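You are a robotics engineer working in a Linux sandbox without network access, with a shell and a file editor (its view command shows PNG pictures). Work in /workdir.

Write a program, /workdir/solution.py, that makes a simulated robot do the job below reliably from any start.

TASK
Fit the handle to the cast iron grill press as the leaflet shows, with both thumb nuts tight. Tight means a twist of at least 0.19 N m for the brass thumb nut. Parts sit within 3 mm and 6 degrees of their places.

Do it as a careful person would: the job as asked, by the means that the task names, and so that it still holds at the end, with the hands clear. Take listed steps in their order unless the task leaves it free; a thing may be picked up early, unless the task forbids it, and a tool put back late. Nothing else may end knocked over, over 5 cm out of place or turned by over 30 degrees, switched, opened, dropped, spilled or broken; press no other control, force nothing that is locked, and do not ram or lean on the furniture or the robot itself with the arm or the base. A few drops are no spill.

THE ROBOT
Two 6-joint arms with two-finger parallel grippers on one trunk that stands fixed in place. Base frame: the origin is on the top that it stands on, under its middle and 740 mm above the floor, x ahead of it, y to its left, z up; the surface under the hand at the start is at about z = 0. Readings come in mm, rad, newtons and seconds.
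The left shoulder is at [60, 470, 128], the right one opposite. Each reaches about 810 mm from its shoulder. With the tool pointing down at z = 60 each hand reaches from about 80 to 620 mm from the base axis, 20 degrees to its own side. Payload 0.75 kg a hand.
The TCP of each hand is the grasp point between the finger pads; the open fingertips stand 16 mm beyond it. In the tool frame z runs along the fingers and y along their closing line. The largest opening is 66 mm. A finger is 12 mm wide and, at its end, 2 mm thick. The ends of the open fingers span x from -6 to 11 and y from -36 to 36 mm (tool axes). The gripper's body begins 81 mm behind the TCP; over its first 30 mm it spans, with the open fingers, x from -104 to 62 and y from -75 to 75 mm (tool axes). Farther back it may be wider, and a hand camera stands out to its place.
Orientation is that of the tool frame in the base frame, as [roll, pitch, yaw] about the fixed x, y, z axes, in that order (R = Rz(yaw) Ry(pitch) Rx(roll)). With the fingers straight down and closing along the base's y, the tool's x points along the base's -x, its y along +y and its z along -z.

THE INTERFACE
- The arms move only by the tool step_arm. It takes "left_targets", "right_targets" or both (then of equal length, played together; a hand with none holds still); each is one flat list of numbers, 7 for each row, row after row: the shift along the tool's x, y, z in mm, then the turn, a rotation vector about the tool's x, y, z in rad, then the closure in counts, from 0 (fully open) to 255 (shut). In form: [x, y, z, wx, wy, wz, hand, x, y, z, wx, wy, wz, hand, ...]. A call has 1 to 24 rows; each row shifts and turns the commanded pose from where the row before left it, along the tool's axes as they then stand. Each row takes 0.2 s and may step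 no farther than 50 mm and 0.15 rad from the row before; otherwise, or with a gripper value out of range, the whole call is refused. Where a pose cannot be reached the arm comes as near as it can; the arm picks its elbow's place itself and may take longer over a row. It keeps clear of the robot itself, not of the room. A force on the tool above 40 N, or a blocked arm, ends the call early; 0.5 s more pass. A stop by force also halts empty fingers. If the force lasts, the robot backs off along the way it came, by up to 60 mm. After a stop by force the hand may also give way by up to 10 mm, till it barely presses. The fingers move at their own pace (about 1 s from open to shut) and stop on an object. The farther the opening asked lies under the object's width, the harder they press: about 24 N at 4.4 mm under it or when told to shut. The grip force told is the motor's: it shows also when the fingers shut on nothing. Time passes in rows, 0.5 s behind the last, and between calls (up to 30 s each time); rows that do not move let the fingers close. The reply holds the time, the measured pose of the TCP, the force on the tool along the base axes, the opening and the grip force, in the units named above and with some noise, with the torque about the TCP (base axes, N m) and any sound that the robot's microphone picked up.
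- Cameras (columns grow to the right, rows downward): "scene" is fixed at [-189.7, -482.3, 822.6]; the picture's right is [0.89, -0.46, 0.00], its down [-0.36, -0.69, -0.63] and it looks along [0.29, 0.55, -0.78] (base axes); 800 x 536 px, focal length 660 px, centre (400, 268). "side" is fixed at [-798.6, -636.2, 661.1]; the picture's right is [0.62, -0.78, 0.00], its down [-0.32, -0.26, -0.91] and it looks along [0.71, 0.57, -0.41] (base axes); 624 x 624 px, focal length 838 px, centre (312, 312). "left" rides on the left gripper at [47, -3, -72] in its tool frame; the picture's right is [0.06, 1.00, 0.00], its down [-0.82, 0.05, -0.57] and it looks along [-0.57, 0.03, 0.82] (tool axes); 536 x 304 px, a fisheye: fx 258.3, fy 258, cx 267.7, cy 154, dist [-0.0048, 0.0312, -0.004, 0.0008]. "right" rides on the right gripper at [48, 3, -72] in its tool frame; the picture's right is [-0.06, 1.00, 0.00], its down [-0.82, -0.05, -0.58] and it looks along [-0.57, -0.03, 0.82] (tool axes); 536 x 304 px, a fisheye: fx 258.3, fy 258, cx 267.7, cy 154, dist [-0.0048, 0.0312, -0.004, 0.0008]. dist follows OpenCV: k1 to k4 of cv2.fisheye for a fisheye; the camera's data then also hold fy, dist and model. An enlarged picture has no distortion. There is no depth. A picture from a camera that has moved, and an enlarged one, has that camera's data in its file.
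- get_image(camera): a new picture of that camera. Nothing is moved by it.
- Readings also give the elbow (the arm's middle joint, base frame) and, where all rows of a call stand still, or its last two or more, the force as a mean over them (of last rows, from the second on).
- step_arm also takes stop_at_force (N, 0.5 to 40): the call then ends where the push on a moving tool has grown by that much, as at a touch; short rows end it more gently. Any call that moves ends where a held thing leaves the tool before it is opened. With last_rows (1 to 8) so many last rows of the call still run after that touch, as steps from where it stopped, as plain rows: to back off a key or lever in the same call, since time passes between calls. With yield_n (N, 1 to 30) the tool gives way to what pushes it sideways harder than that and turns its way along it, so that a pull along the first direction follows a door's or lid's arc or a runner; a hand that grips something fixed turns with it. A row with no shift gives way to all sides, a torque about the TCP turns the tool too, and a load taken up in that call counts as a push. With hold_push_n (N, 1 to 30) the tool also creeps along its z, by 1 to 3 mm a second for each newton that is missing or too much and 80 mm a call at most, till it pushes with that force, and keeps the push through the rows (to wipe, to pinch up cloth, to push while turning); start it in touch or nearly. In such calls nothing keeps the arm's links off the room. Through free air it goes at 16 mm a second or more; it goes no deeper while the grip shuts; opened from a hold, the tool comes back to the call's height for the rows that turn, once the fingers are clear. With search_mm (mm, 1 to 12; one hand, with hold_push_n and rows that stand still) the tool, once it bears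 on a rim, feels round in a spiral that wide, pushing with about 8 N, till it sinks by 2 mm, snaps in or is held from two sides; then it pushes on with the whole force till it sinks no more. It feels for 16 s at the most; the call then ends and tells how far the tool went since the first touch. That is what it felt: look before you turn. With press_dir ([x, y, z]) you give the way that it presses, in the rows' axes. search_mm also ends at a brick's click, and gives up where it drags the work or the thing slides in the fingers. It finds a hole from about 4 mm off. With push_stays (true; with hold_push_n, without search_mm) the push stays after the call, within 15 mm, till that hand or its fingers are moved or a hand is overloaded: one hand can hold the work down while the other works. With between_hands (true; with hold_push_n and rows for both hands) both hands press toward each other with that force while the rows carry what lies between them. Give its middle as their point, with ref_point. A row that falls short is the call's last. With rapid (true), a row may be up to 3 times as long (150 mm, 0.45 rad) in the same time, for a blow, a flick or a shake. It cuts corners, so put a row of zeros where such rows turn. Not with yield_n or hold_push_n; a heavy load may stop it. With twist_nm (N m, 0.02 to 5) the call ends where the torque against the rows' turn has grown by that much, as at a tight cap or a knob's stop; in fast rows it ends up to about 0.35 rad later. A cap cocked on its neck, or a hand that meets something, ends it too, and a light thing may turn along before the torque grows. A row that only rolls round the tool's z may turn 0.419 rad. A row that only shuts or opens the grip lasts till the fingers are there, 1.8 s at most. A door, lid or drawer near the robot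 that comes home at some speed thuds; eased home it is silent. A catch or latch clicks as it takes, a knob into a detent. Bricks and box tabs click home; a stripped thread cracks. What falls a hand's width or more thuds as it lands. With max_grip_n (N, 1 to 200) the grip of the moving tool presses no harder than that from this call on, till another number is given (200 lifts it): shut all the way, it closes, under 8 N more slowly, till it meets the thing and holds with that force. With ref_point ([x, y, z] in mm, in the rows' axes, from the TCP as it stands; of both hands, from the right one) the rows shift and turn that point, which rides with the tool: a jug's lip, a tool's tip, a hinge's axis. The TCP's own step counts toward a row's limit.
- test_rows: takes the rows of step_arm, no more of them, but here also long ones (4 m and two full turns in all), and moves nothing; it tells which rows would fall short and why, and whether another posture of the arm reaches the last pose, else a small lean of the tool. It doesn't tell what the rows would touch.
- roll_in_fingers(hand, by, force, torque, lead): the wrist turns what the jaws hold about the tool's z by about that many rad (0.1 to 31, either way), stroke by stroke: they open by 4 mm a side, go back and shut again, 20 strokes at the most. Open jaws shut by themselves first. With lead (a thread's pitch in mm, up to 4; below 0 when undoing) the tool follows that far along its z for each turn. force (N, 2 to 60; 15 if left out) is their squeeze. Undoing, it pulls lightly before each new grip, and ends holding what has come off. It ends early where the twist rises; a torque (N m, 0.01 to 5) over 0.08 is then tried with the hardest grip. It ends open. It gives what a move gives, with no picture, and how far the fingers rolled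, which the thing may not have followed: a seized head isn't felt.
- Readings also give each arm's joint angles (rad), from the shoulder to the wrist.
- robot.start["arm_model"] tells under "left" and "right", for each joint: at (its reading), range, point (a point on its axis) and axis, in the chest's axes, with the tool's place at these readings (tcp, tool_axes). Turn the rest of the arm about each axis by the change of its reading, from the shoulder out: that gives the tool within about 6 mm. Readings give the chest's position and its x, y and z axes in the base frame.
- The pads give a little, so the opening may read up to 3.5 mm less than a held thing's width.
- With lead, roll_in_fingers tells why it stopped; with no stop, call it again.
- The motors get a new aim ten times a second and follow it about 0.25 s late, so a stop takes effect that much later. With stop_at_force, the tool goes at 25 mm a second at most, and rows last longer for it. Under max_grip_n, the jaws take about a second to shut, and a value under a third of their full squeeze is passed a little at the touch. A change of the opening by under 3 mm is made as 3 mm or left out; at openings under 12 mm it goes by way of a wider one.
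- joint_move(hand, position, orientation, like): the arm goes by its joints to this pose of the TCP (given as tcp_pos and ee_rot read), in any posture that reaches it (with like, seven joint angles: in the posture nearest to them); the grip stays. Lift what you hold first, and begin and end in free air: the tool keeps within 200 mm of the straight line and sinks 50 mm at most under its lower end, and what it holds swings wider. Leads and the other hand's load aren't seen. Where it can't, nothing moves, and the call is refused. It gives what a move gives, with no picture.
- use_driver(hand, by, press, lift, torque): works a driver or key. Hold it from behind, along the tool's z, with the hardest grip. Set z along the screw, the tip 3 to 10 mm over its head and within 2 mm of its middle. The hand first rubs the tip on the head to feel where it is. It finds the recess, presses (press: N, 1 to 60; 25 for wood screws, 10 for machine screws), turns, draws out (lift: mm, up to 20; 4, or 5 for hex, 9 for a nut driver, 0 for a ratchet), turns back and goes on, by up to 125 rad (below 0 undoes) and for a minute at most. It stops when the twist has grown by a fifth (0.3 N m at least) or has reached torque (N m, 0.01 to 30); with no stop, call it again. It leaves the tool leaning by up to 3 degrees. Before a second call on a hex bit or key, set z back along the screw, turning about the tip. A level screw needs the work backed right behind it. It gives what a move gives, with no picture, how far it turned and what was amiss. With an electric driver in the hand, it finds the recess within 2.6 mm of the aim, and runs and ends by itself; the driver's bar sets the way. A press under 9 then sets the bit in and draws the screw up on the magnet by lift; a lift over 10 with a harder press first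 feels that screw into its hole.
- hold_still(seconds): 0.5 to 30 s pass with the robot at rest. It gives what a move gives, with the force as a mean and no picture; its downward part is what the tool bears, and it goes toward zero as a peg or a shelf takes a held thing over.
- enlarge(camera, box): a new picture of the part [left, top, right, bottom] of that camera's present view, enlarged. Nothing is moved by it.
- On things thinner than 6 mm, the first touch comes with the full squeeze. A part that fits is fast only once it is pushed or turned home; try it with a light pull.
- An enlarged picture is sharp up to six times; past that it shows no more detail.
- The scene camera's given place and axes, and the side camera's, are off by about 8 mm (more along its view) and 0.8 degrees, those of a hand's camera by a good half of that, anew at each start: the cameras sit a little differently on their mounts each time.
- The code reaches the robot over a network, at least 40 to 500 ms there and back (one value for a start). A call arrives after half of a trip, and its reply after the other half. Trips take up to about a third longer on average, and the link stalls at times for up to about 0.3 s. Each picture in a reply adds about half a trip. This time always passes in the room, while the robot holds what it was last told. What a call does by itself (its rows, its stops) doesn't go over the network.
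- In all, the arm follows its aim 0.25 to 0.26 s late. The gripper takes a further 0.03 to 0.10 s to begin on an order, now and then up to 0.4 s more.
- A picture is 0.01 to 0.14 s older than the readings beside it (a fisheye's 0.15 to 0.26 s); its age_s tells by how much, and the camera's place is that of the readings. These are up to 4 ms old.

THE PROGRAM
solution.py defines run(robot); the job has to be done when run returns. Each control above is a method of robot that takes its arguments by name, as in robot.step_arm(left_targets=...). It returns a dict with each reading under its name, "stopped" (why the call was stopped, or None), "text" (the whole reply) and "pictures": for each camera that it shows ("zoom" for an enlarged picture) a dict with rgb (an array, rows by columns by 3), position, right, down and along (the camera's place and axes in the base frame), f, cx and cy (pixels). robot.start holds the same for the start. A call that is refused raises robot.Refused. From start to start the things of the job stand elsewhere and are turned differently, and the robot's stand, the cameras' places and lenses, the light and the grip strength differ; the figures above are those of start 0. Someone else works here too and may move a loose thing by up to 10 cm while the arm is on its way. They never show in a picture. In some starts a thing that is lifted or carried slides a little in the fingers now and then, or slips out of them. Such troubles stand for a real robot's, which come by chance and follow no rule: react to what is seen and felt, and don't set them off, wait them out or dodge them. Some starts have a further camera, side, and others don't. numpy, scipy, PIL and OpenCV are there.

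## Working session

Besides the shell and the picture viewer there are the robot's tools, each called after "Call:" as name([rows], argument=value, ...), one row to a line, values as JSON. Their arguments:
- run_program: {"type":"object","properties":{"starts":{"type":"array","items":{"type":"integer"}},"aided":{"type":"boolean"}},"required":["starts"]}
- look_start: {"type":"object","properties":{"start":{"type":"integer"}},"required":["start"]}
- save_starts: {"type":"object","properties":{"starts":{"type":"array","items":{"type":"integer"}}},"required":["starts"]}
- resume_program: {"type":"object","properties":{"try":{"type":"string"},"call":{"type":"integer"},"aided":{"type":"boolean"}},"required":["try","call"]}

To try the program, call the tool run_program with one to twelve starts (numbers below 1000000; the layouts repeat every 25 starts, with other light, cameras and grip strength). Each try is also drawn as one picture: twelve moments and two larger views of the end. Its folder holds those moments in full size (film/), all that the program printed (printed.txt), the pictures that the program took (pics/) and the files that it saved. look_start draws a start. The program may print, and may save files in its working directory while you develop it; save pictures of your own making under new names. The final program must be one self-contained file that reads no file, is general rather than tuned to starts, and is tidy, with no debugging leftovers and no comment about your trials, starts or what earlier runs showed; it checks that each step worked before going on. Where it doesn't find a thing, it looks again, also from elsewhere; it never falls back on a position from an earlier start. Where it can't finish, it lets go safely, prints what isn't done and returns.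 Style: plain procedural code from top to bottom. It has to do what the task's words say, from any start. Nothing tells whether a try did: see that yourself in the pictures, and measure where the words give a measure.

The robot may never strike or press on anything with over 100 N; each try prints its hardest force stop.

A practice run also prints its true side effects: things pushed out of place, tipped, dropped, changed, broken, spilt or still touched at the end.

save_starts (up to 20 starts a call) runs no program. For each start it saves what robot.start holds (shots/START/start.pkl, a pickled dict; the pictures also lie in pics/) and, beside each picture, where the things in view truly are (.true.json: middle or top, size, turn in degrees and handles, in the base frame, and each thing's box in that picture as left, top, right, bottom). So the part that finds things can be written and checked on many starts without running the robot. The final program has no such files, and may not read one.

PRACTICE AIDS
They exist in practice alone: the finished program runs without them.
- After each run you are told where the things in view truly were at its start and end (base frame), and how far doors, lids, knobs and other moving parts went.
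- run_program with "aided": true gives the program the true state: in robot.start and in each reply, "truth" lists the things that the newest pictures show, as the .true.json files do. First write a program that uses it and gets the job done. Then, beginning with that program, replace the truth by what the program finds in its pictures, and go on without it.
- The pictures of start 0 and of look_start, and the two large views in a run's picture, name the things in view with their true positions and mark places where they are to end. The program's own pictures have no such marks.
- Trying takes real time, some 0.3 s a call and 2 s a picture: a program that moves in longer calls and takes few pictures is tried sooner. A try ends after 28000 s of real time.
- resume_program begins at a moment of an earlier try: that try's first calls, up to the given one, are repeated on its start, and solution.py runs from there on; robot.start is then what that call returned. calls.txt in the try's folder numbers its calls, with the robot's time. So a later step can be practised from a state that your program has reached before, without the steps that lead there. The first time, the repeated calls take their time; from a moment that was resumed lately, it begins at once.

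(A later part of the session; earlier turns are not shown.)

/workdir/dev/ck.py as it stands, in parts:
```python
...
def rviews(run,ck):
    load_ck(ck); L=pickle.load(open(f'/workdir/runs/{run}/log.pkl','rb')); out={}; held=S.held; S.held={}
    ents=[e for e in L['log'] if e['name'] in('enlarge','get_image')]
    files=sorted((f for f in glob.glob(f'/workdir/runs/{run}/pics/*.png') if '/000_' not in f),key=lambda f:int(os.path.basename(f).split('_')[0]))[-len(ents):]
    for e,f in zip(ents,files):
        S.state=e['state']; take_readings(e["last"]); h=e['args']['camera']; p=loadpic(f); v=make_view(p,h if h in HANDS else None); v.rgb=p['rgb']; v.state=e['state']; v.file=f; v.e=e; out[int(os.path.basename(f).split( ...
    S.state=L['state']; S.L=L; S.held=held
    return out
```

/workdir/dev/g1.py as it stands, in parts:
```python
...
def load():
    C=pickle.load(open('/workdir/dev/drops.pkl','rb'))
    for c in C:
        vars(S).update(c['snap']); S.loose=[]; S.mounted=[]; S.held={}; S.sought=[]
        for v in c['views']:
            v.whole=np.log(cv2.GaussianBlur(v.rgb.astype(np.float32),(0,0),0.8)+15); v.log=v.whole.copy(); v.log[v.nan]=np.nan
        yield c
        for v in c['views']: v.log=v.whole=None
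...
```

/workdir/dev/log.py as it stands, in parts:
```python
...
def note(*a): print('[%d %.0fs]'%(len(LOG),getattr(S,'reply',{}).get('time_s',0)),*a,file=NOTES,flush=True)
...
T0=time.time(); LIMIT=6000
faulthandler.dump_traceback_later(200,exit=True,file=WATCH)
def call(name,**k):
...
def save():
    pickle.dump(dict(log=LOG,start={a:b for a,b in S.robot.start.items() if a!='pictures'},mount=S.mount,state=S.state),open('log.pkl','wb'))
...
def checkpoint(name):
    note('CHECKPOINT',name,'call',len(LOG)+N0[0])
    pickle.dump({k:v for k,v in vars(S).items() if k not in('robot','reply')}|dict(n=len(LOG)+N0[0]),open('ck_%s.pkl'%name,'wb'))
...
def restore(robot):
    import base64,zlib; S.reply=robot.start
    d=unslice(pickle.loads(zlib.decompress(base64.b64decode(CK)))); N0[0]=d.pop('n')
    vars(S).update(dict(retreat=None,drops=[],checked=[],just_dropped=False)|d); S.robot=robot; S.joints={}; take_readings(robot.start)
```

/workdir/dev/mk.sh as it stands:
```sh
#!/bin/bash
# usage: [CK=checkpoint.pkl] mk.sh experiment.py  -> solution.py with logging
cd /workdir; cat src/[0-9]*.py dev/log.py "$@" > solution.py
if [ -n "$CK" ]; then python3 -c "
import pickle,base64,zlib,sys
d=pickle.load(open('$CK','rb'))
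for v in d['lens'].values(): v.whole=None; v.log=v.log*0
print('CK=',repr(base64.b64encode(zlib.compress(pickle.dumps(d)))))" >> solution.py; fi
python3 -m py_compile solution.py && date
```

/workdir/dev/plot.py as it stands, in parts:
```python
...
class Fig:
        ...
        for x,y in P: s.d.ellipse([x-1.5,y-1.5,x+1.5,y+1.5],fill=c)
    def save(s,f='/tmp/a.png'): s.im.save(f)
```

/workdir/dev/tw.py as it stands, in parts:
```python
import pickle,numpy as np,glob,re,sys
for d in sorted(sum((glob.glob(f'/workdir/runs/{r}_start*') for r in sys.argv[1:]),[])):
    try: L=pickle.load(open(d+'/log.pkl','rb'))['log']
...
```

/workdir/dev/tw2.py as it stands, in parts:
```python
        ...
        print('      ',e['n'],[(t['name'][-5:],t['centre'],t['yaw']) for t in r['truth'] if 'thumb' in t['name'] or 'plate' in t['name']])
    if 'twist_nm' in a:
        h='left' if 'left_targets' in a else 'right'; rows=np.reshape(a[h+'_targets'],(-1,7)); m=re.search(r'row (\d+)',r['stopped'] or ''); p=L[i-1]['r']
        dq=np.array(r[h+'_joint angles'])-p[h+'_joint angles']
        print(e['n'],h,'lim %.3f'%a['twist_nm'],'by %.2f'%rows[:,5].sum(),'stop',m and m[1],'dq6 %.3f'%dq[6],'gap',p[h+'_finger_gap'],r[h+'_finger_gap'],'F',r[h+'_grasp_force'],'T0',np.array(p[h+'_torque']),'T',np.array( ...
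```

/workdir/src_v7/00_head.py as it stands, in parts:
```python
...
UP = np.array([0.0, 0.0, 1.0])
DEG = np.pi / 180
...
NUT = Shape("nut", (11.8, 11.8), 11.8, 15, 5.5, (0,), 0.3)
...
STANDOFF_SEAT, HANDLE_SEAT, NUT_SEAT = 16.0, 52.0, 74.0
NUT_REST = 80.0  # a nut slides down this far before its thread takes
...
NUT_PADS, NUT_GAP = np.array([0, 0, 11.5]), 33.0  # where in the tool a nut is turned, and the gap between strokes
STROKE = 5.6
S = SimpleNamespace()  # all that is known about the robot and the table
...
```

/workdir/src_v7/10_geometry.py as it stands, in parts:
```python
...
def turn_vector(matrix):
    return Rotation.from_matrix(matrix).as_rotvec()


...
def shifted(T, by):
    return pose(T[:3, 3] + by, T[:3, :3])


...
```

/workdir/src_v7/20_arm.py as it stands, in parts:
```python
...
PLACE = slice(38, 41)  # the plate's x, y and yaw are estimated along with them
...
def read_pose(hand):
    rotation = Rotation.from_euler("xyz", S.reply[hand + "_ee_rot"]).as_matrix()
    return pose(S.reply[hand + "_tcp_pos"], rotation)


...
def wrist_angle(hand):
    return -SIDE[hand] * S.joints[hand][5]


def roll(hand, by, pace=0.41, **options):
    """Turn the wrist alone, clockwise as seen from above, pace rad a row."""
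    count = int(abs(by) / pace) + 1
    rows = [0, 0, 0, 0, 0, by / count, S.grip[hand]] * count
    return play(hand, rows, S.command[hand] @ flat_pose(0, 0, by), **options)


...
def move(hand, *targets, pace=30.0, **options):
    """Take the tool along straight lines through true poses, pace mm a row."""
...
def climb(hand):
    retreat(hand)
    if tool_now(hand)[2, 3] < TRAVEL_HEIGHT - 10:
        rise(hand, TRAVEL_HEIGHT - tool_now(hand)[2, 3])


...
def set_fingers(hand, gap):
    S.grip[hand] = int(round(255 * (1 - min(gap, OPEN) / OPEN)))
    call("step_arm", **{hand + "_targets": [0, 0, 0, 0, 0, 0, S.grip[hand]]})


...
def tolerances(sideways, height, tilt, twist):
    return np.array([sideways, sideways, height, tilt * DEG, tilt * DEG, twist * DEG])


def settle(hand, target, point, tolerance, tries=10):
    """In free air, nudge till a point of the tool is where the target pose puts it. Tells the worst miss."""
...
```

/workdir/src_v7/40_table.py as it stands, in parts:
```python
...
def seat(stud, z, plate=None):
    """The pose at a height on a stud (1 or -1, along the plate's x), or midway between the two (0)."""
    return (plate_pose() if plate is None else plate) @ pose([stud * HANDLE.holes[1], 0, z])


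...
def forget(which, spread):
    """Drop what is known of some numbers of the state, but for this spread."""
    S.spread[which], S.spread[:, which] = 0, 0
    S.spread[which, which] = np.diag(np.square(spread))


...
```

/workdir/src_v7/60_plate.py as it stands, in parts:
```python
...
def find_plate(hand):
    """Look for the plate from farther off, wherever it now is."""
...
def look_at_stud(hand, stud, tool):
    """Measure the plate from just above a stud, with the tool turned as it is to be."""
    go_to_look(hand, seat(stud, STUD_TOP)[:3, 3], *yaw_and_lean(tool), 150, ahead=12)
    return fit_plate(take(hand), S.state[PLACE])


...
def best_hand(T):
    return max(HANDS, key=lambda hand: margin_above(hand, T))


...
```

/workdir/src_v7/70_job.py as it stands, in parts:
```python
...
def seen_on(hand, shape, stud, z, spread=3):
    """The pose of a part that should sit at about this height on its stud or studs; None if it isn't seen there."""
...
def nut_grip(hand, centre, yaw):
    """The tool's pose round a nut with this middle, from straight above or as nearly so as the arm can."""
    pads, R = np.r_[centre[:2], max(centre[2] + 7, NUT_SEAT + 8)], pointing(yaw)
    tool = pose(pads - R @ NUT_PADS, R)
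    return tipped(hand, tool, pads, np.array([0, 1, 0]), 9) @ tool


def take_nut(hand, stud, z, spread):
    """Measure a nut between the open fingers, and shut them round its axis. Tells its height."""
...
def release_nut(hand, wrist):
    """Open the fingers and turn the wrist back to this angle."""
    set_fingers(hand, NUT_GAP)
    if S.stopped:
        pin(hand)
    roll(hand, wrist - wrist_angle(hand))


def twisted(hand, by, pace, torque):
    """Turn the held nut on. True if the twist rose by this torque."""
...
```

```bash
cd /workdir; for r in 018_start12 019_start12 020_start12; do echo == $r; cut -c1-260 runs/$r/notes.txt | tail -48; done
```

```text
== 018_start12
[0 376s] over 3.0 3.0 [ 4.31 -1.01]
[4 383s] plate right True 0.91 71 0.3 [-0.24 -0.11  0.06  1.01 -0.88  1.52] [ 2.64 -0.9   0.88] [209.99 -57.24] -70.75
[5 383s] stud 1 True 0.92 60 0.5 [-0.21 -0.2   0.03]
[6 383s] held 0.78 90 0 0 [ 1.12  0.07 -1.2   0.02  0.26 -0.  ] 21.8
[12 395s] settled 0.7 [-0.12  0.25 -0.34  0.01  0.03 -0.06]
[12 395s] [-2.51  0.44 23.19]
[12 395s] CHECKPOINT over call 211
[13 396s]    tool [-3.31 -0.28 83.73] [ 0.93 -0.64] q6 1.06 [0.4, 1.1, -1.2] [-0.03, -0.02, -0.02] 21.8 32.3
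[14 396s]    nut seen [-0.38  0.33 82.26] [-0.58 -0.89] 0.75 [([208.0, -57.0, 44.0], -71.0, 0), ([204.0, -217.0, 12.0], -179.0, 0), ([224.0, -102.0, 89.0], -133.0, 1)]
[14 396s] CHECKPOINT on call 213
[15 413s]    <roll_in_fingers> ['fingers rolled: 3.002', 'strokes: 3'] None
[15 413s]    tool [-0.36 -1.06 82.87] [ 0.91 -0.05] q6 1.94 [2.0, 6.4, 0.5] [-0.11, 0.0, 0.11] 35.1 0.0
[16 413s]    nut seen [-0.73 -0.18 80.16] [-1.03  1.04] 0.78 [([208.0, -57.0, 44.0], -71.0, 0), ([204.0, -217.0, 12.0], -179.0, 0), ([223.0, -103.0, 87.0], 47.0, 0)]
[17 442s]    <roll_in_fingers> ['fingers rolled: 6.004', 'strokes: 3'] None
[17 442s]    tool [ 1.3  -0.97 82.47] [ 1.05 -0.09] q6 1.65 [-0.4, -1.9, 0.3] [-0.06, 0.0, 0.06] 36.3 0.0
[18 442s]    nut seen [-0.94 -0.34 78.98] [-0.92  0.47] 0.82 [([208.0, -57.0, 44.0], -71.0, 0), ([204.0, -217.0, 12.0], -179.0, 0), ([223.0, -103.0, 86.0], 78.0, 0)]
[19 498s]    <roll_in_fingers> ['fingers rolled: 12.008', 'strokes: 5'] None
[19 498s]    tool [ 1.89 -0.1  80.55] [ 1.57 -0.11] q6 1.06 [-0.7, -2.6, -1.0] [0.07, -0.05, 0.08] 55.2 0.0
[20 498s]    nut seen [-0.61 -0.22 77.1 ] [-1.13  0.06] 0.83 [([208.0, -57.0, 44.0], -71.0, 0), ([204.0, -217.0, 12.0], -179.0, 0), ([224.0, -102.0, 84.0], 113.0, 0)]
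[21 561s]    <roll_in_fingers> ['fingers rolled: 14.137', 'strokes: 8'] None
[21 561s]    tool [-0.22 -0.62 79.14] [ 1.06 -0.44] q6 2.6 [0.3, 0.2, -0.8] [0.1, -0.08, 0.0] 35.1 0.1
[22 561s]    nut seen [ 0.34  0.07 74.82] [0.1  0.58] 0.83 [([208.0, -57.0, 44.0], -71.0, 0), ([204.0, -217.0, 12.0], -179.0, 0), ([224.0, -103.0, 82.0], -12.0, 0)]
[23 614s]    <roll_in_fingers> ['fingers rolled: 4.136', 'strokes: 4', 'stopped: the twist at the wrist rose to the torque asked for'] the twist at the wrist rose to the torque asked for
[23 614s]    tool [ 6.26  1.6  78.2 ] [ 1.47 -0.86] q6 0.47 [-0.2, -1.6, -0.9] [0.1, -0.05, 0.04] 66.0 0.0
[24 614s]    nut seen [ 1.34 -0.56 74.26] [-1.22 -0.41] 0.73 [([210.0, -57.0, 44.0], -70.0, 0), ([204.0, -217.0, 12.0], -179.0, 0), ([226.0, -102.0, 81.0], 109.0, 0)]
[25 676s]    <roll_in_fingers> ['fingers rolled: 2.601', 'strokes: 5', 'stopped: the twist at the wrist rose to the torque asked for'] the twist at the wrist rose to the torque asked for
[25 676s]    tool [ 6.62  5.47 78.38] [ 1.95 -0.91] q6 -0.06 [0.4, -1.9, -0.6] [0.09, 0.04, 0.04] 66.0 0.1
[26 676s]    nut seen [ 2.88 -0.35 74.13] [-1.32 -0.65] 0.84 [([211.0, -57.0, 44.0], -70.0, 0), ([204.0, -217.0, 12.0], -179.0, 0), ([227.0, -102.0, 81.0], 106.0, 0)]
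[27 698s]    <roll_in_fingers> ['fingers rolled: 0.803', 'strokes: 1', 'stopped: the grip shut on nothing'] the grip shut on nothing
[27 698s]    tool [14.24 -0.39 77.04] [2.87 0.05] q6 0.58 [-0.8, -1.5, 1.7] [-0.09, 0.05, -0.01] 0.0 25.7
[28 698s]    nut seen [-2.82  0.81 72.89] [0.34 0.97] 0.11 [([204.0, -69.0, 44.0], -75.0, 0), ([204.0, -217.0, 12.0], -179.0, 0), ([216.0, -116.0, 81.0], 100.0, 0)]
== 019_start12
[33 465s]    tool turned [ 0.23 -0.27 78.47] [-0.86 -0.96] q6 2.814 lead 0.36 [0.2, 0.6, 0.5] [-0.07, 0.16, 0.06] 21.9 32.7
[35 470s]    tool back [ 0.41 -0.25 78.67] [-0.93 -0.91] q6 -2.785 lead -0.88 [-0.5, -0.3, -0.7] [0.03, 0.05, -0.06] 32.9 0.0
[36 470s]    nut seen [ 1.   -0.12 75.52] [ 0.79 -0.06] 0.83 [([208.0, -57.0, 44.0], -71.0, 0), ([224.0, -102.0, 83.0], 48.0, 0)]
[37 471s] centre 1.0049537184231045
[37 471s]    tool centred [ 0.56  0.29 78.68] [-0.78 -0.75] q6 -2.778 lead -0.01 [0.3, 0.3, -0.1] [-0.1, 0.01, 0.06] 32.9 0.1
[38 473s]    tool shut [ 0.68  0.51 78.68] [-0.7  -0.67] q6 -2.778 lead -0.01 [0.7, 3.2, 0.1] [-0.07, 0.03, 0.01] 22.0 32.7
[39 477s]    tool turned [ 0.09  0.54 78.3 ] [-1.1  -0.59] q6 2.809 lead 0.42 [-0.1, 0.1, -0.3] [-0.02, 0.12, 0.09] 21.9 32.6
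[41 481s]    tool back [ 0.18  0.31 78.49] [-1.13 -0.71] q6 -2.788 lead -0.86 [0.7, 1.3, 0.2] [-0.05, 0.07, -0.1] 32.9 0.2
[42 481s]    nut seen [ 0.78 -0.02 74.76] [0.41 0.13] 0.84 [([208.0, -57.0, 44.0], -71.0, 0), ([223.0, -102.0, 82.0], 84.0, 0)]
[43 483s] centre 1.0143318481468406
[43 483s]    tool centred [ 0.2   0.43 78.6 ] [-1.04 -0.63] q6 -2.794 lead 0.06 [0.0, 1.2, -0.1] [-0.12, 0.01, -0.01] 32.9 0.1
[44 484s]    tool shut [ 0.4   0.33 78.6 ] [-1.04 -0.63] q6 -2.795 lead 0.06 [-0.2, 0.0, 0.1] [-0.19, -0.05, 0.0] 22.0 32.8
[44 484s] CHECKPOINT near call 257
[45 492s]    tool slow [-0.28 -0.71 78.1 ] [-1.36 -0.82] q6 -0.055 lead 0.45 [-0.7, -3.1, 0.1] [0.13, -0.05, 0.1] 21.9 33.0
[46 495s]    <step_arm> ['stopped in row 12 (right hand): the torque grew by the amount asked; the commanded pose is now the measured one'] stopped in row 12 (right hand): the torque grew by the amount asked; the commanded pose is now the measured one
[46 495s]    tool slow [-0.91  0.03 78.41] [-1.49 -0.7 ] q6 1.244 lead 0.0 [0.7, -1.3, 0.7] [0.16, -0.14, -0.22] 21.9 32.8
[47 495s]    nut seen [-0.65 -0.01 74.12] [-1.03  0.56] 0.8 [([208.0, -57.0, 44.0], -71.0, 0), ([223.0, -102.0, 81.0], -151.0, 0)]
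[47 495s] CHECKPOINT seated call 260
[48 497s]    tool step [-0.75 -0.02 78.39] [-1.21 -0.84] q6 1.268 lead 1.13 [1.3, 2.6, 1.4] [-0.14, 0.11, 0.22] 21.9 32.6
[49 497s]    nut seen [-0.82  0.05 74.38] [-1.39  0.14] 0.82 [([208.0, -57.0, 44.0], -71.0, 0), ([223.0, -102.0, 81.0], -152.0, 0)]
[50 499s]    tool step [-0.96 -0.01 78.39] [-1.27 -0.81] q6 1.302 lead 1.48 [0.1, -1.6, 0.3] [0.05, -0.07, 0.32] 21.9 33.0
[51 499s]    nut seen [-1.13  0.17 74.52] [-1.89  0.26] 0.77 [([208.0, -57.0, 44.0], -71.0, 0), ([223.0, -102.0, 81.0], -152.0, 0)]
[52 501s]    tool step [-1.07  0.11 78.4 ] [-1.34 -0.73] q6 1.339 lead 1.6 [0.5, -0.3, 0.4] [0.15, -0.08, 0.3] 21.9 33.5
[53 501s]    nut seen [-0.54 -0.12 73.94] [-0.99  0.22] 0.75 [([208.0, -57.0, 44.0], -71.0, 0), ([223.0, -102.0, 81.0], -154.0, 0)]
[54 503s]    tool step [-1.09  0.12 78.41] [-1.41 -0.69] q6 1.376 lead 1.65 [1.5, 2.5, 4.9] [-0.19, 0.09, 0.36] 22.0 33.5
[55 503s]    nut seen [-0.67  0.26 74.22] [-0.98  0.57] 0.82 [([208.0, -57.0, 44.0], -71.0, 0), ([223.0, -102.0, 81.0], -155.0, 0)]
[56 505s]    tool step [-1.38  0.12 78.31] [-1.37 -0.69] q6 1.42 lead 1.48 [-0.1, -0.7, 0.1] [0.34, -0.05, 0.3] 22.1 32.5
[57 505s]    nut seen [-0.82  0.07 74.07] [-1.02  0.29] 0.78 [([208.0, -57.0, 44.0], -71.0, 0), ([223.0, -102.0, 81.0], -156.0, 0)]
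[58 507s]    tool step [-1.6   0.34 78.31] [-1.44 -0.66] q6 1.457 lead 1.65 [0.1, 0.3, 0.2] [0.07, -0.07, 0.29] 22.2 32.6
[59 507s]    nut seen [-0.63  0.   73.88] [-0.96  0.34] 0.77 [([208.0, -57.0, 44.0], -71.0, 0), ([223.0, -102.0, 81.0], -156.0, 0)]
[60 509s]    tool step [-2.    0.53 78.41] [-1.41 -0.66] q6 1.501 lead 1.54 [-0.8, -1.1, 0.1] [0.15, 0.03, 0.28] 22.3 33.2
[61 509s]    nut seen [-0.77  0.24 74.23] [-1.32  0.68] 0.8 [([208.0, -57.0, 44.0], -71.0, 0), ([223.0, -102.0, 81.0], -157.0, 0)]
[62 511s]    tool step [-2.32  0.71 78.41] [-1.48 -0.75] q6 1.543 lead 1.42 [0.2, 0.3, -0.3] [0.22, 0.0, 0.27] 22.4 33.3
[63 511s]    nut seen [-0.92  0.05 74.18] [-1.41  0.5 ] 0.78 [([208.0, -57.0, 44.0], -71.0, 0), ([223.0, -102.0, 81.0], -157.0, 0)]
[64 513s]    tool step [-2.7   0.73 78.31] [-1.4  -0.65] q6 1.586 lead 1.3 [-0.1, 1.2, 0.2] [-0.12, 0.16, 0.25] 22.4 33.0
[65 513s]    nut seen [-1.1   0.22 74.08] [-1.07  1.  ] 0.82 [([208.0, -57.0, 44.0], -71.0, 0), ([223.0, -102.0, 81.0], -158.0, 0)]
[66 515s]    tool step [-3.04  1.16 78.32] [-1.58 -0.56] q6 1.626 lead 1.25 [-0.3, 2.4, -0.3] [0.02, -0.04, 0.1] 22.2 33.0
[67 515s]    nut seen [-1.11  0.17 74.35] [-1.44  0.87] 0.77 [([208.0, -57.0, 44.0], -71.0, 0), ([223.0, -102.0, 81.0], -158.0, 0)]
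[68 517s]    tool step [-3.35  1.48 78.33] [-1.64 -0.52] q6 1.662 lead 1.43 [-1.6, -2.5, -0.9] [0.23, -0.04, 0.19] 22.1 33.0
[69 517s]    nut seen [-0.64  0.05 73.93] [-1.08  0.34] 0.74 [([208.0, -57.0, 44.0], -71.0, 0), ([223.0, -103.0, 81.0], -158.0, 0)]
[70 518s]    tool step [-3.67  1.69 78.34] [-1.71 -0.47] q6 1.709 lead 1.03 [-1.3, -1.2, -0.3] [0.22, -0.06, 0.06] 21.8 33.4
[71 518s]    nut seen [-0.36 -0.53 73.72] [-0.64  0.2 ] 0.8 [([208.0, -57.0, 44.0], -71.0, 0), ([223.0, -103.0, 81.0], -158.0, 0)]
[72 520s]    tool step [-3.96  2.3  78.43] [-1.64 -0.45] q6 1.744 lead 1.42 [-0.1, 3.2, 0.9] [0.01, 0.08, 0.09] 21.6 32.7
[73 520s]    nut seen [-0.29 -0.62 73.84] [-0.56  0.1 ] 0.78 [([208.0, -57.0, 44.0], -71.0, 0), ([223.0, -103.0, 81.0], -158.0, 0)]
[74 522s]    tool step [-4.16  2.62 78.44] [-1.67 -0.36] q6 1.784 lead 1.43 [-0.9, 3.1, 0.3] [-0.01, 0.02, 0.12] 21.4 33.2
[75 522s]    nut seen [-0.18 -0.54 73.88] [-0.41  0.16] 0.79 [([208.0, -57.0, 44.0], -71.0, 0), ([223.0, -103.0, 81.0], -158.0, 0)]
[76 524s]    tool open [-2.24  1.15 78.32] [-1.6  -0.62] q6 1.79 lead 0.9 [0.2, 0.7, -0.2] [0.06, -0.01, 0.02] 32.5 0.0
[77 524s]    nut seen [-0.53 -0.33 73.8 ] [-0.62  0.84] 0.81 [([208.0, -57.0, 44.0], -71.0, 0), ([223.0, -103.0, 81.0], -158.0, 0)]
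== 020_start12
[7 505s]    tool shut [ 0.54  0.04 78.36] [-0.41 -0.87] q6 0.323 lead 0.04 [1.2, 3.7, 1.0] [-0.16, -0.01, 0.03] 22.8 33.0
[8 505s]    nut seen [-0.77 -1.14 74.03] [-1.05 -0.88] 0.79 [([208.0, -57.0, 44.0], -71.0, 0), ([223.0, -102.0, 81.0], -151.0, 0)]
[9 508s]    <step_arm> ['stopped in row 10 (right hand): the torque grew by the amount asked; the commanded pose is now the measured one'] stopped in row 10 (right hand): the torque grew by the amount asked; the commanded pose is now the measured one
[9 508s]    tool 78 0.04 0.15 [ 0.63  0.04 78.46] [-0.46 -0.89] q6 0.631 lead 0.0 [-0.4, -1.4, -0.1] [0.1, -0.09, -0.24] 21.8 33.1
[10 508s]    nut seen [-0.78 -0.53 74.08] [-1.01 -0.35] 0.83 [([208.0, -57.0, 44.0], -71.0, 0), ([223.0, -102.0, 81.0], -152.0, 0)]
[15 514s]    tool shut [ 0.41  0.17 78.57] [-0.57 -0.8 ] q6 0.316 lead 0.03 [2.3, 2.5, -0.5] [-0.15, 0.01, 0.1] 22.8 33.3
[16 514s]    nut seen [-0.84 -1.18 74.5 ] [-1.16 -0.84] 0.82 [([208.0, -57.0, 44.0], -71.0, 0), ([223.0, -102.0, 81.0], -152.0, 0)]
[17 520s]    <step_arm> ['stopped in row 13 (right hand): the torque grew by the amount asked; the commanded pose is now the measured one'] stopped in row 13 (right hand): the torque grew by the amount asked; the commanded pose is now the measured one
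[17 520s]    tool 78 0.04 0.2 [ 0.23 -0.13 78.67] [-0.48 -0.8 ] q6 0.745 lead 0.0 [-1.3, -0.5, 0.3] [0.08, -0.11, -0.09] 21.9 32.6
[18 520s]    nut seen [-0.97 -0.38 74.2 ] [-1.12 -0.13] 0.73 [([208.0, -57.0, 44.0], -71.0, 0), ([223.0, -102.0, 81.0], -157.0, 0)]
[22 525s]    tool shut [ 0.22  0.08 78.87] [-0.51 -0.76] q6 0.306 lead -0.16 [2.3, 1.5, 0.2] [-0.12, 0.06, 0.05] 22.7 33.5
[23 525s]    nut seen [-0.92 -0.74 74.13] [-0.8  -0.54] 0.81 [([208.0, -57.0, 44.0], -71.0, 0), ([223.0, -102.0, 81.0], -157.0, 0)]
[24 530s]    <step_arm> ['stopped in row 14 (right hand): the torque grew by the amount asked; the commanded pose is now the measured one'] stopped in row 14 (right hand): the torque grew by the amount asked; the commanded pose is now the measured one
[24 530s]    tool 78 0.04 0.25 [ 0.11 -0.13 78.87] [-0.54 -0.8 ] q6 0.773 lead 0.0 [-0.2, -0.3, -0.1] [0.17, -0.11, -0.1] 22.0 32.9
[25 530s]    nut seen [-0.91 -0.52 74.12] [-1.46 -0.4 ] 0.76 [([208.0, -57.0, 44.0], -71.0, 0), ([223.0, -102.0, 81.0], -157.0, 0)]
[29 535s]    tool shut [-0.02 -0.12 78.97] [-0.67 -0.76] q6 0.306 lead -0.19 [2.0, 2.2, 0.3] [-0.13, 0.01, -0.12] 22.7 32.9
[30 535s]    nut seen [-0.82 -0.81 73.89] [-1.22 -0.55] 0.83 [([208.0, -57.0, 44.0], -71.0, 0), ([223.0, -102.0, 81.0], -157.0, 0)]
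[31 541s]    <step_arm> ['stopped in row 15 (right hand): the torque grew by the amount asked; the commanded pose is now the measured one'] stopped in row 15 (right hand): the torque grew by the amount asked; the commanded pose is now the measured one
[31 541s]    tool 78 0.04 0.3 [-0.33 -0.34 79.07] [-0.71 -0.84] q6 0.805 lead 0.0 [-1.2, -1.0, -0.5] [0.12, -0.09, -0.05] 22.0 33.2
[32 541s]    nut seen [-1.1  -0.6  74.32] [-1.66 -0.21] 0.75 [([208.0, -57.0, 44.0], -71.0, 0), ([223.0, -102.0, 81.0], -158.0, 0)]
[37 548s]    tool shut [ 0.94  0.55 78.39] [-0.53 -0.51] q6 0.312 lead 0.02 [1.8, 2.9, 2.3] [-0.22, 0.01, 0.04] 22.7 32.6
[38 548s]    nut seen [-0.72 -0.55 73.83] [-0.97 -0.36] 0.79 [([208.0, -57.0, 44.0], -71.0, 0), ([223.0, -102.0, 81.0], -158.0, 0)]
[39 554s]    tool 78 0.04 0.35 [-0.42 -0.32 78.38] [-0.66 -0.76] q6 0.896 lead 1.0 [0.7, -1.9, -0.4] [0.1, -0.01, 0.47] 22.2 33.1
[40 554s]    nut seen [-0.89 -0.22 74.17] [-1.21 -0.03] 0.77 [([208.0, -57.0, 44.0], -71.0, 0), ([223.0, -102.0, 81.0], -161.0, 0)]
[44 559s]    tool shut [ 0.11 -0.09 78.68] [-0.6  -0.68] q6 0.309 lead -0.48 [-0.3, -0.2, 0.4] [-0.06, -0.1, -0.08] 22.6 33.2
[45 559s]    nut seen [-0.78 -0.45 74.01] [-0.95 -0.4 ] 0.76 [([208.0, -57.0, 44.0], -71.0, 0), ([223.0, -102.0, 81.0], -161.0, 0)]
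[46 562s]    <step_arm> ['stopped in row 6 (right hand): the torque grew by the amount asked; the commanded pose is now the measured one'] stopped in row 6 (right hand): the torque grew by the amount asked; the commanded pose is now the measured one
[46 562s]    tool 78 0.1 0.35 [-0.21 -0.32 78.57] [-0.63 -0.76] q6 0.877 lead 0.0 [-0.3, -1.5, -0.2] [0.18, -0.11, -0.03] 22.1 33.2
[47 562s]    nut seen [-1.04 -0.11 74.07] [-1.07 -0.03] 0.8 [([208.0, -57.0, 44.0], -71.0, 0), ([223.0, -102.0, 81.0], -162.0, 0)]
[52 569s]    tool shut [ 0.82  0.62 76.  ] [-0.26 -0.22] q6 0.314 lead 0.11 [1.6, 2.7, 1.6] [-0.18, 0.04, 0.04] 22.6 33.1
[53 569s]    nut seen [-1.04 -0.54 74.09] [-0.9  -0.62] 0.79 [([208.0, -57.0, 44.0], -71.0, 0), ([223.0, -102.0, 81.0], -162.0, 0)]
[54 575s]    tool 75.5 0.04 0.35 [-0.01 -0.06 75.88] [-0.31 -0.5 ] q6 0.897 lead 1.19 [0.0, -2.1, 1.6] [0.11, 0.1, 0.44] 22.1 32.7
[55 575s]    nut seen [-0.78 -0.39 73.83] [-0.94 -0.39] 0.7 [([208.0, -57.0, 44.0], -71.0, 0), ([223.0, -102.0, 81.0], -163.0, 0)]
[59 580s]    tool shut [ 0.41  0.21 76.  ] [-0.28 -0.26] q6 0.303 lead -0.05 [0.4, 0.6, -0.5] [-0.13, -0.02, -0.08] 22.3 32.9
[60 580s]    nut seen [-0.8  -0.54 74.05] [-0.91 -0.81] 0.79 [([208.0, -57.0, 44.0], -71.0, 0), ([223.0, -102.0, 81.0], -163.0, 0)]
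[61 585s]    tool 75.5 0.04 0.45 [ 0.44 -0.14 75.98] [-0.14 -0.4 ] q6 0.883 lead 1.2 [1.9, 1.4, 0.7] [0.02, 0.05, 0.45] 22.0 33.0
[62 585s]    nut seen [-0.6  -0.19 73.85] [-0.9  -0.23] 0.72 [([208.0, -57.0, 44.0], -71.0, 0), ([223.0, -102.0, 81.0], -164.0, 0)]
[67 592s]    tool shut [ 0.62  0.54 80.72] [0.14 0.22] q6 0.302 lead -0.06 [1.3, 2.1, 0.4] [-0.17, 0.03, -0.01] 22.2 32.6
[68 592s]    nut seen [-0.77 -0.56 73.9 ] [-1.16 -0.4 ] 0.83 [([208.0, -57.0, 44.0], -71.0, 0), ([223.0, -102.0, 81.0], -164.0, 0)]
[69 597s]    tool 81 0.04 0.35 [ 0.53 -0.1  80.71] [0.2  0.11] q6 0.886 lead 0.91 [1.1, 0.0, 1.5] [0.05, 0.03, 0.43] 21.9 33.0
[70 597s]    nut seen [-1.04 -0.39 73.95] [-1.44 -0.04] 0.77 [([208.0, -57.0, 44.0], -71.0, 0), ([223.0, -102.0, 81.0], -165.0, 0)]
[71 599s]    tool open [ 0.53  0.24 80.72] [0.21 0.23] q6 0.896 lead 0.28 [1.9, 2.9, 0.4] [-0.09, 0.04, 0.07] 32.9 0.2
[72 599s]    nut seen [-1.03 -0.14 74.11] [-1.22  0.07] 0.76 [([208.0, -57.0, 44.0], -71.0, 0), ([223.0, -102.0, 81.0], -165.0, 0)]
```

```bash
cd /workdir; cat dev/ck.py | head -30; cat > dev/tw3.py <<'E'
import pickle,numpy as np,glob,re,sys
from scipy.spatial.transform import Rotation as R
import matplotlib; matplotlib.use('Agg'); import matplotlib.pyplot as plt
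np.set_printoptions(precision=2,suppress=True,linewidth=200)
P=[]
for d in sorted(sum((glob.glob(f'/workdir/runs/{r}_start*') for r in sys.argv[1:]),[])):
    try: L=pickle.load(open(d+'/log.pkl','rb'))['log']
    except Exception: continue
    for i,e in enumerate(L):
        a,r=e['args'],e['r']
        if 'twist_nm' in a and not r['stopped']:
            h='left' if 'left_targets' in a else 'right'; p=L[i-1]['r']
            Rm=R.from_euler('xyz',r[h+'_ee_rot']); lead=(Rm.inv()*R.from_matrix(e['cmd'][h][:3,:3])).as_rotvec()[2]
            dp=np.array(r[h+'_tcp_pos'])-p[h+'_tcp_pos']
            w=(r[h+'_joint angles'][0]-p[h+'_joint angles'][0])*(1 if h=='right' else -1)
            P.append([np.degrees(lead),r[h+'_torque'][2],a['twist_nm'],dp[0],r[h+'_grasp_force'],np.degrees(w),np.degrees(np.reshape(a[h+'_targets'],(-1,7))[:,5].sum()-abs(r[h+'_joint angles'][6]-p[h+'_joint angles'][6])),p[h+'_torque'][2]])
P=np.array(P); f,ax=plt.subplots(1,3,figsize=(16,5))
ax[0].scatter(P[:,0],P[:,1],c=P[:,2]>0.19,s=8); ax[0].set_xlabel('lead'); ax[0].grid()
k=P[:,2]>0.19
ax[1].scatter(P[k,3],P[k,1]/P[k,4]*24,c=P[k,4],s=12); ax[1].set_xlabel('dx'); ax[1].grid()
ax[2].scatter(P[:,6],P[:,1]-P[:,7],c=P[:,2]>0.19,s=8); ax[2].set_xlabel('lag change'); ax[2].grid()
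plt.savefig('/tmp/a.png')
E
python3 dev/tw3.py 026 029 030 032; grep CHECK runs/032_start815/notes.txt
```

```text
import off; globals().update({k:v for k,v in off.__dict__.items() if not k.startswith('__')})
def unslice(v):
    if isinstance(v,slice) and isinstance(v.stop,tuple): return ([s for s in (STANDOFF,HANDLE,NUT) if tuple(s)==v.stop]+[Shape(*v.stop)])[0]
    if isinstance(v,(list,tuple)) and not isinstance(v,Shape): return type(v)(map(unslice,v))
    if isinstance(v,dict): return {k:unslice(x) for k,x in v.items()}
    if isinstance(v,SimpleNamespace): return SimpleNamespace(**unslice(vars(v)))
    return v
def load_ck(f):
    d=unslice(pickle.load(open(f,'rb'))); d.pop('n'); vars(S).update(d); S.joints=getattr(S,'joints',{})
def rviews(run,ck):
    load_ck(ck); L=pickle.load(open(f'/workdir/runs/{run}/log.pkl','rb')); out={}; held=S.held; S.held={}
    ents=[e for e in L['log'] if e['name'] in('enlarge','get_image')]
    files=sorted((f for f in glob.glob(f'/workdir/runs/{run}/pics/*.png') if '/000_' not in f),key=lambda f:int(os.path.basename(f).split('_')[0]))[-len(ents):]
    for e,f in zip(ents,files):
        S.state=e['state']; take_readings(e["last"]); h=e['args']['camera']; p=loadpic(f); v=make_view(p,h if h in HANDS else None); v.rgb=p['rgb']; v.state=e['state']; v.file=f; v.e=e; out[int(os.path.basename(f).split('_')[0])]=v
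    S.state=L['state']; S.L=L; S.held=held
    return out
[86 163s] CHECKPOINT prep call 86
[122 235s] CHECKPOINT reach call 122
[157 290s] CHECKPOINT s1 call 157
[194 348s] CHECKPOINT s2 call 194
[231 418s] CHECKPOINT h call 231
[263 475s] CHECKPOINT n1 call 263
[299 528s] CHECKPOINT n2 call 299
[388 684s] CHECKPOINT t1 call 388
[742 1237s] CHECKPOINT t2 call 742Traceback (most recent call last):
  File "/workdir/dev/tw3.py", line 3, in <module>
    import matplotlib; matplotlib.use('Agg'); import matplotlib.pyplot as plt
    ^^^^^^^^^^^^^^^^^
ModuleNotFoundError: No module named 'matplotlib'
```

View /tmp/a.png

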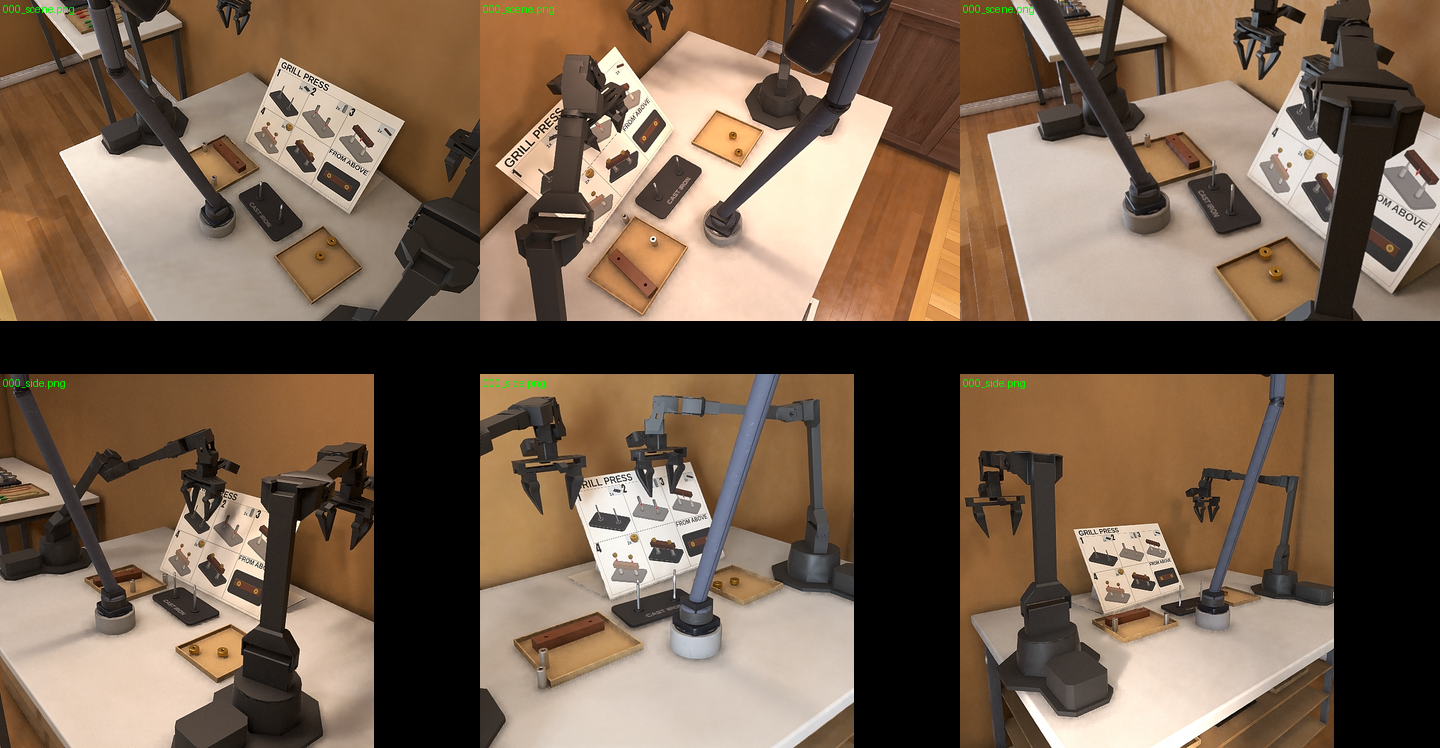

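```bash
cd /workdir; cat > dev/e18.py <<'E'
def nut_truth(stud):
    p=seat(stud,0)[:2,3]; N=sorted((t for t in S.truth if 'thumb' in t['name']),key=lambda t:np.linalg.norm(np.array(t['centre'][:2])-p))[:1]
    P=[t for t in S.truth if 'plate' in t['name']]
    return [(t['centre'],t['yaw']) for t in N+P]
def trial(hand,stud,wrist,pace,by,thr,dz=0):
    global NUT_PADS
    NUT_PADS=np.array([0,0,11.5-dz])
    try:
        release_nut(hand,wrist); take_nut(hand,stud,NUT_SEAT,0.3)
    except Mishap as m:
        note('mishap',m); set_fingers(hand,NUT_GAP); climb(hand); arrive(stud); return
    p=dict(S.reply); note('      truth before',nut_truth(stud))
    roll(hand,by,pace,twist_nm=thr); S.stopped=bool(S.reply['stopped']); r=S.reply
    lead=np.degrees(turn_vector(read_pose(hand)[:3,:3].T@S.command[hand][:3,:3])[2])
    note('TRIAL',hand,'wrist %.2f pace %.2f by %.2f thr %.2f dz %d'%(wrist,pace,by,thr,dz),(r['stopped'] or '')[:17],'dq %.3f'%abs(r[hand+'_joint angles'][6]-p[hand+'_joint angles'][6]),'lead %.2f'%lead,'T',p[hand+'_torque'][2],r[hand+'_torque'][2],'dp',np.array(r[hand+'_tcp_pos'])-p[hand+'_tcp_pos'],'gap',p[hand+'_finger_gap'],r[hand+'_finger_gap'])
def arrive(stud):
    hand, z = best_hand(seat(stud, 0)), S.nut_height.get(stud, NUT_REST)
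    tool = nut_grip(hand, seat(stud, z)[:3, 3], 0)
    forget(PLACE, (2, 2, 0.5 * DEG))
    if not look_at_stud(hand, stud, tool):
        find_plate(hand); look_at_stud(hand, stud, tool)
    set_fingers(hand, NUT_GAP)
    T = seen_on(hand, NUT, stud, z)
    tool = nut_grip(hand, T[:3, 3], 0)
    move(hand, shifted(tool, UP * 25), pace=10)
    settle(hand, shifted(tool, UP * 25), NUT_PADS, tolerances(1.2, 3, 1.5, 5), tries=4)
    move(hand, tool, pace=6)
    return hand,z
def coarse(hand,stud,z):
    roll(hand, -STROKE / 2 - wrist_angle(hand))
    for _ in range(16):
        z = S.nut_height[stud] = take_nut(hand, stud, z, 1.5)
        pace, torque = (0.41, 0.14) if z > NUT_SEAT + 1.5 else (0.24, 0.11)
        if twisted(hand, STROKE, pace, torque): break
        release_nut(hand, -STROKE / 2)
        z = max(z - STROKE / (2 * np.pi), NUT_SEAT)
def run(robot):
    import traceback
    try:
        restore(robot)
        for stud in (1,-1):
            hand,z=arrive(stud); square=wrist_angle(hand); note('square',square)
            if stud<0: coarse(hand,stud,z); checkpoint('seated')
            for t in ((-.25,.05,.5,.237),(-.25,.05,.5,.237),(-.25,.05,.5,.6),(.25,.05,.5,.6),(-.75,.05,.5,.6),(-.25,.05,.5,.6,4),(-.25,.12,.5,.237),(-.25,.12,.5,.3),(-.25,.12,.5,.6),(square-.25,.12,.5,.237)):
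                trial(hand,stud,*t)
            release_nut(hand,0); seen_on(hand,NUT,stud,NUT_SEAT); note('      truth',nut_truth(stud)); climb(hand)
    except Exception: note(traceback.format_exc()); print(traceback.format_exc()[-400:])
    save()
E
CK=runs/032_start815/ck_t1.pkl dev/mk.sh dev/e18.py; sed -i 's/^import matplotlib.*$//; /^P=np.array(P)/,$d' dev/tw3.py; cat >> dev/tw3.py <<'E'
P=np.array(P)
for lo in np.arange(0,1.6,0.15):
    k=(P[:,0]>=lo)&(P[:,0]<lo+.15)
    if k.any(): print('lead %.2f n %d T %.3f sd %.3f'%(lo+.075,k.sum(),P[k,1].mean(),P[k,1].std()))
k=P[:,2]>0.19
print(P[k][:,[0,1,2,3,4]])
E
python3 dev/tw3.py 026 029 030 | head -70
```

```text
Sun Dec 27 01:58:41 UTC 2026
lead 0.07 n 4 T 0.065 sd 0.025
lead 0.22 n 19 T 0.089 sd 0.020
lead 0.38 n 39 T 0.093 sd 0.044
lead 0.52 n 84 T 0.087 sd 0.038
lead 0.67 n 120 T 0.094 sd 0.048
lead 0.82 n 113 T 0.103 sd 0.064
lead 0.97 n 72 T 0.126 sd 0.085
lead 1.12 n 47 T 0.182 sd 0.105
lead 1.27 n 11 T 0.171 sd 0.072
lead 1.42 n 3 T 0.280 sd 0.022
lead 1.57 n 1 T 0.260 sd 0.000
[[ 0.86  0.26  0.24 -2.9  32.5 ]
 [ 0.43  0.1   0.24  0.2  24.2 ]
 [ 1.37  0.31  0.24 -5.1  24.1 ]
 [ 1.29  0.24  0.22 -4.8  24.3 ]
 [ 0.35  0.3   0.24 -3.2  29.7 ]
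 [ 0.8   0.21  0.24 -0.4  28.5 ]
 [ 1.1   0.25  0.24 -5.2  27.8 ]
 [ 0.49  0.25  0.22  0.5  28.2 ]
 [ 1.29  0.2   0.22 -5.   27.7 ]
 [ 0.4   0.17  0.24 -0.2  28.3 ]
 [ 0.6   0.28  0.24 -4.   26.4 ]
 [ 1.07  0.31  0.24 -0.2  33.2 ]
 [ 0.68  0.27  0.24 -3.5  33.3 ]
 [ 1.06  0.23  0.24 -4.9  32.9 ]
 [ 1.11  0.38  0.24 -1.2  33.4 ]
 [ 1.16  0.33  0.22 -2.2  32.7 ]
 [ 0.78  0.15  0.24 -3.6  21.1 ]
 [ 0.93  0.19  0.24 -2.8  21.1 ]
 [ 1.16  0.18  0.22 -3.1  20.7 ]
 [ 1.16  0.27  0.22 -2.3  21.3 ]
 [ 0.92  0.04  0.2  -2.8  21.  ]
 [ 1.    0.25  0.2  -2.2  20.8 ]
 [ 0.89  0.29  0.24 -0.5  20.6 ]
 [ 0.76  0.3   0.24 -2.2  21.3 ]
 [ 1.24  0.27  0.24 -1.6  21.1 ]
 [ 0.65  0.17  0.24  0.8  21.3 ]
 [ 0.74  0.25  0.24  2.3  21.3 ]
 [ 0.7   0.19  0.22 -0.2  21.3 ]
 [ 0.85  0.18  0.22 -2.6  21.4 ]
 [ 1.07  0.24  0.2  -5.3  20.7 ]
 [ 0.83  0.27  0.24 -0.7  32.9 ]
 [ 0.91  0.24  0.24 -0.8  32.7 ]
 [ 1.49  0.27  0.22 -5.   32.8 ]
 [ 0.58  0.2   0.24 -2.6  32.5 ]
 [ 1.06  0.19  0.24 -4.5  33.3 ]
 [ 1.09  0.28  0.24 -4.3  33.2 ]
 [ 1.15  0.27  0.24 -2.1  21.7 ]
 [ 0.91  0.31  0.24 -1.6  21.7 ]
 [ 1.12  0.3   0.24  0.6  23.5 ]
 [ 1.03  0.22  0.24 -4.3  23.8 ]
 [ 0.66  0.3   0.24 -2.7  23.9 ]
 [ 1.01  0.3   0.24 -0.6  23.4 ]
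 [ 0.94  0.34  0.22  0.   24.4 ]
 [ 0.86  0.34  0.22 -1.5  24.1 ]
 [ 1.06  0.27  0.2  -1.4  23.8 ]
 [ 1.38  0.26  0.2  -5.   23.8 ]
 [ 0.97  0.1   0.24 -5.5  23.7 ]
 [ 1.28  0.28  0.24 -4.8  23.5 ]
 [ 1.15  0.25  0.22 -3.9  24.3 ]
 [ 1.17  0.38  0.24 -1.6  30.6 ]
 [ 0.98  0.31  0.24 -0.7  25.4 ]
 [ 0.95  0.29  0.24 -0.8  25.3 ]
 [ 0.89  0.31  0.22 -1.   24.9 ]
 [ 1.19  0.36  0.22 -0.9  25.4 ]
 [ 0.8   0.24  0.24 -0.4  27.7 ]
 [ 0.95  0.22  0.24 -2.1  28.4 ]
 [ 1.26  0.21  0.22 -5.4  28.5 ]
 [ 1.2   0.33  0.24 -2.4  25.9 ]
 [ 1.14  0.33  0.24 -2.2  26.6 ]
```

Call:
resume_program(try="032_start815", call=388, aided=true)

```text
start 815: the program crashed; ended at 684 s after 0 calls; force stops 0; side effects: none; picture: runs/033_start815/film.png
truly, at the start (base frame, mm): grill press plate middle [140.0, -68.0, 44.0], turned -80.0 degrees; wooden press handle middle [165.0, 163.0, 15.0], turned 100.0 degrees; steel standoff middle [77.0, 187.0, 22.0], turned 42.0 degrees; steel standoff middle [40.0, 126.0, 18.0], turned -104.0 degrees; brass thumb nut middle [117.0, -210.0, 12.0], turned 22.0 degrees; brass thumb nut middle [166.0, -283.0, 12.0], turned -57.0 degrees; grill press leaflet middle [376.0, 12.0, 133.0], turned -89.0 degrees; press handle tray middle [137.0, 181.0, 7.0], turned -90.0 degrees; press nut tray middle [129.0, -269.0, 7.0], turned -87.0 degrees
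truly, at the end (base frame, mm): grill press plate middle [170.0, -78.0, 44.0], turned -96.0 degrees; wooden press handle middle [170.0, -78.0, 63.0], turned -96.0 degrees; steel standoff middle [164.0, -126.0, 34.0], turned 122.0 degrees; steel standoff middle [175.0, -30.0, 34.0], turned -52.0 degrees; brass thumb nut middle [164.0, -126.0, 81.0], turned -24.0 degrees; brass thumb nut middle [175.0, -31.0, 87.0], turned -63.0 degrees; press nut tray middle [130.0, -269.0, 7.0], turned -87.0 degrees; grill press leaflet middle [376.0, 12.0, 133.0], turned -89.0 degrees; press handle tray middle [137.0, 181.0, 7.0], turned -90.0 degrees
```

```bash
cd /workdir; ls runs/033_start815; cat runs/033_start815/printed.txt | tail -20; cat runs/033_start815/notes.txt | tail -20; cat runs/033_start815/watchdog.txt | head
```

```text
calls.txt
film
film.png
notes.txt
printed.txt
solution.py
watchdog.txt
Timeout (0:03:20)!
Thread 0x00007f52c72aa780 (most recent call first):
  File "<frozen runpy>", line 88 in _run_code
  File "<frozen runpy>", line 203 in _run_module_as_main
```

```bash
cd /workdir; sed -i 's/dump_traceback_later(200,/dump_traceback_later(2000,/' dev/log.py; CK=runs/032_start815/ck_t1.pkl dev/mk.sh dev/e18.py
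```

```text
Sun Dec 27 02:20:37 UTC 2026
```

Call:
resume_program(try="032_start815", call=388, aided=true)

```text
start 815: the program ran to its end; ended at 1031 s after 221 calls; force stops 0; side effects: none; picture: runs/034_start815/film.png
truly, at the start (base frame, mm): grill press plate middle [140.0, -68.0, 44.0], turned -80.0 degrees; wooden press handle middle [165.0, 163.0, 15.0], turned 100.0 degrees; steel standoff middle [77.0, 187.0, 22.0], turned 42.0 degrees; steel standoff middle [40.0, 126.0, 18.0], turned -104.0 degrees; brass thumb nut middle [117.0, -210.0, 12.0], turned 22.0 degrees; brass thumb nut middle [166.0, -283.0, 12.0], turned -57.0 degrees; grill press leaflet middle [376.0, 12.0, 133.0], turned -89.0 degrees; press handle tray middle [137.0, 181.0, 7.0], turned -90.0 degrees; press nut tray middle [129.0, -269.0, 7.0], turned -87.0 degrees
truly, at the end (base frame, mm): grill press plate middle [174.0, -78.0, 44.0], turned -98.0 degrees; wooden press handle middle [174.0, -77.0, 63.0], turned -98.0 degrees; steel standoff middle [167.0, -125.0, 34.0], turned 120.0 degrees; steel standoff middle [181.0, -30.0, 34.0], turned -54.0 degrees; brass thumb nut middle [167.0, -125.0, 81.0], turned -30.0 degrees; brass thumb nut middle [181.0, -30.0, 81.0], turned -88.0 degrees; grill press leaflet middle [376.0, 12.0, 133.0], turned -89.0 degrees; press handle tray middle [137.0, 181.0, 7.0], turned -90.0 degrees; press nut tray middle [130.0, -269.0, 7.0], turned -87.0 degrees
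```

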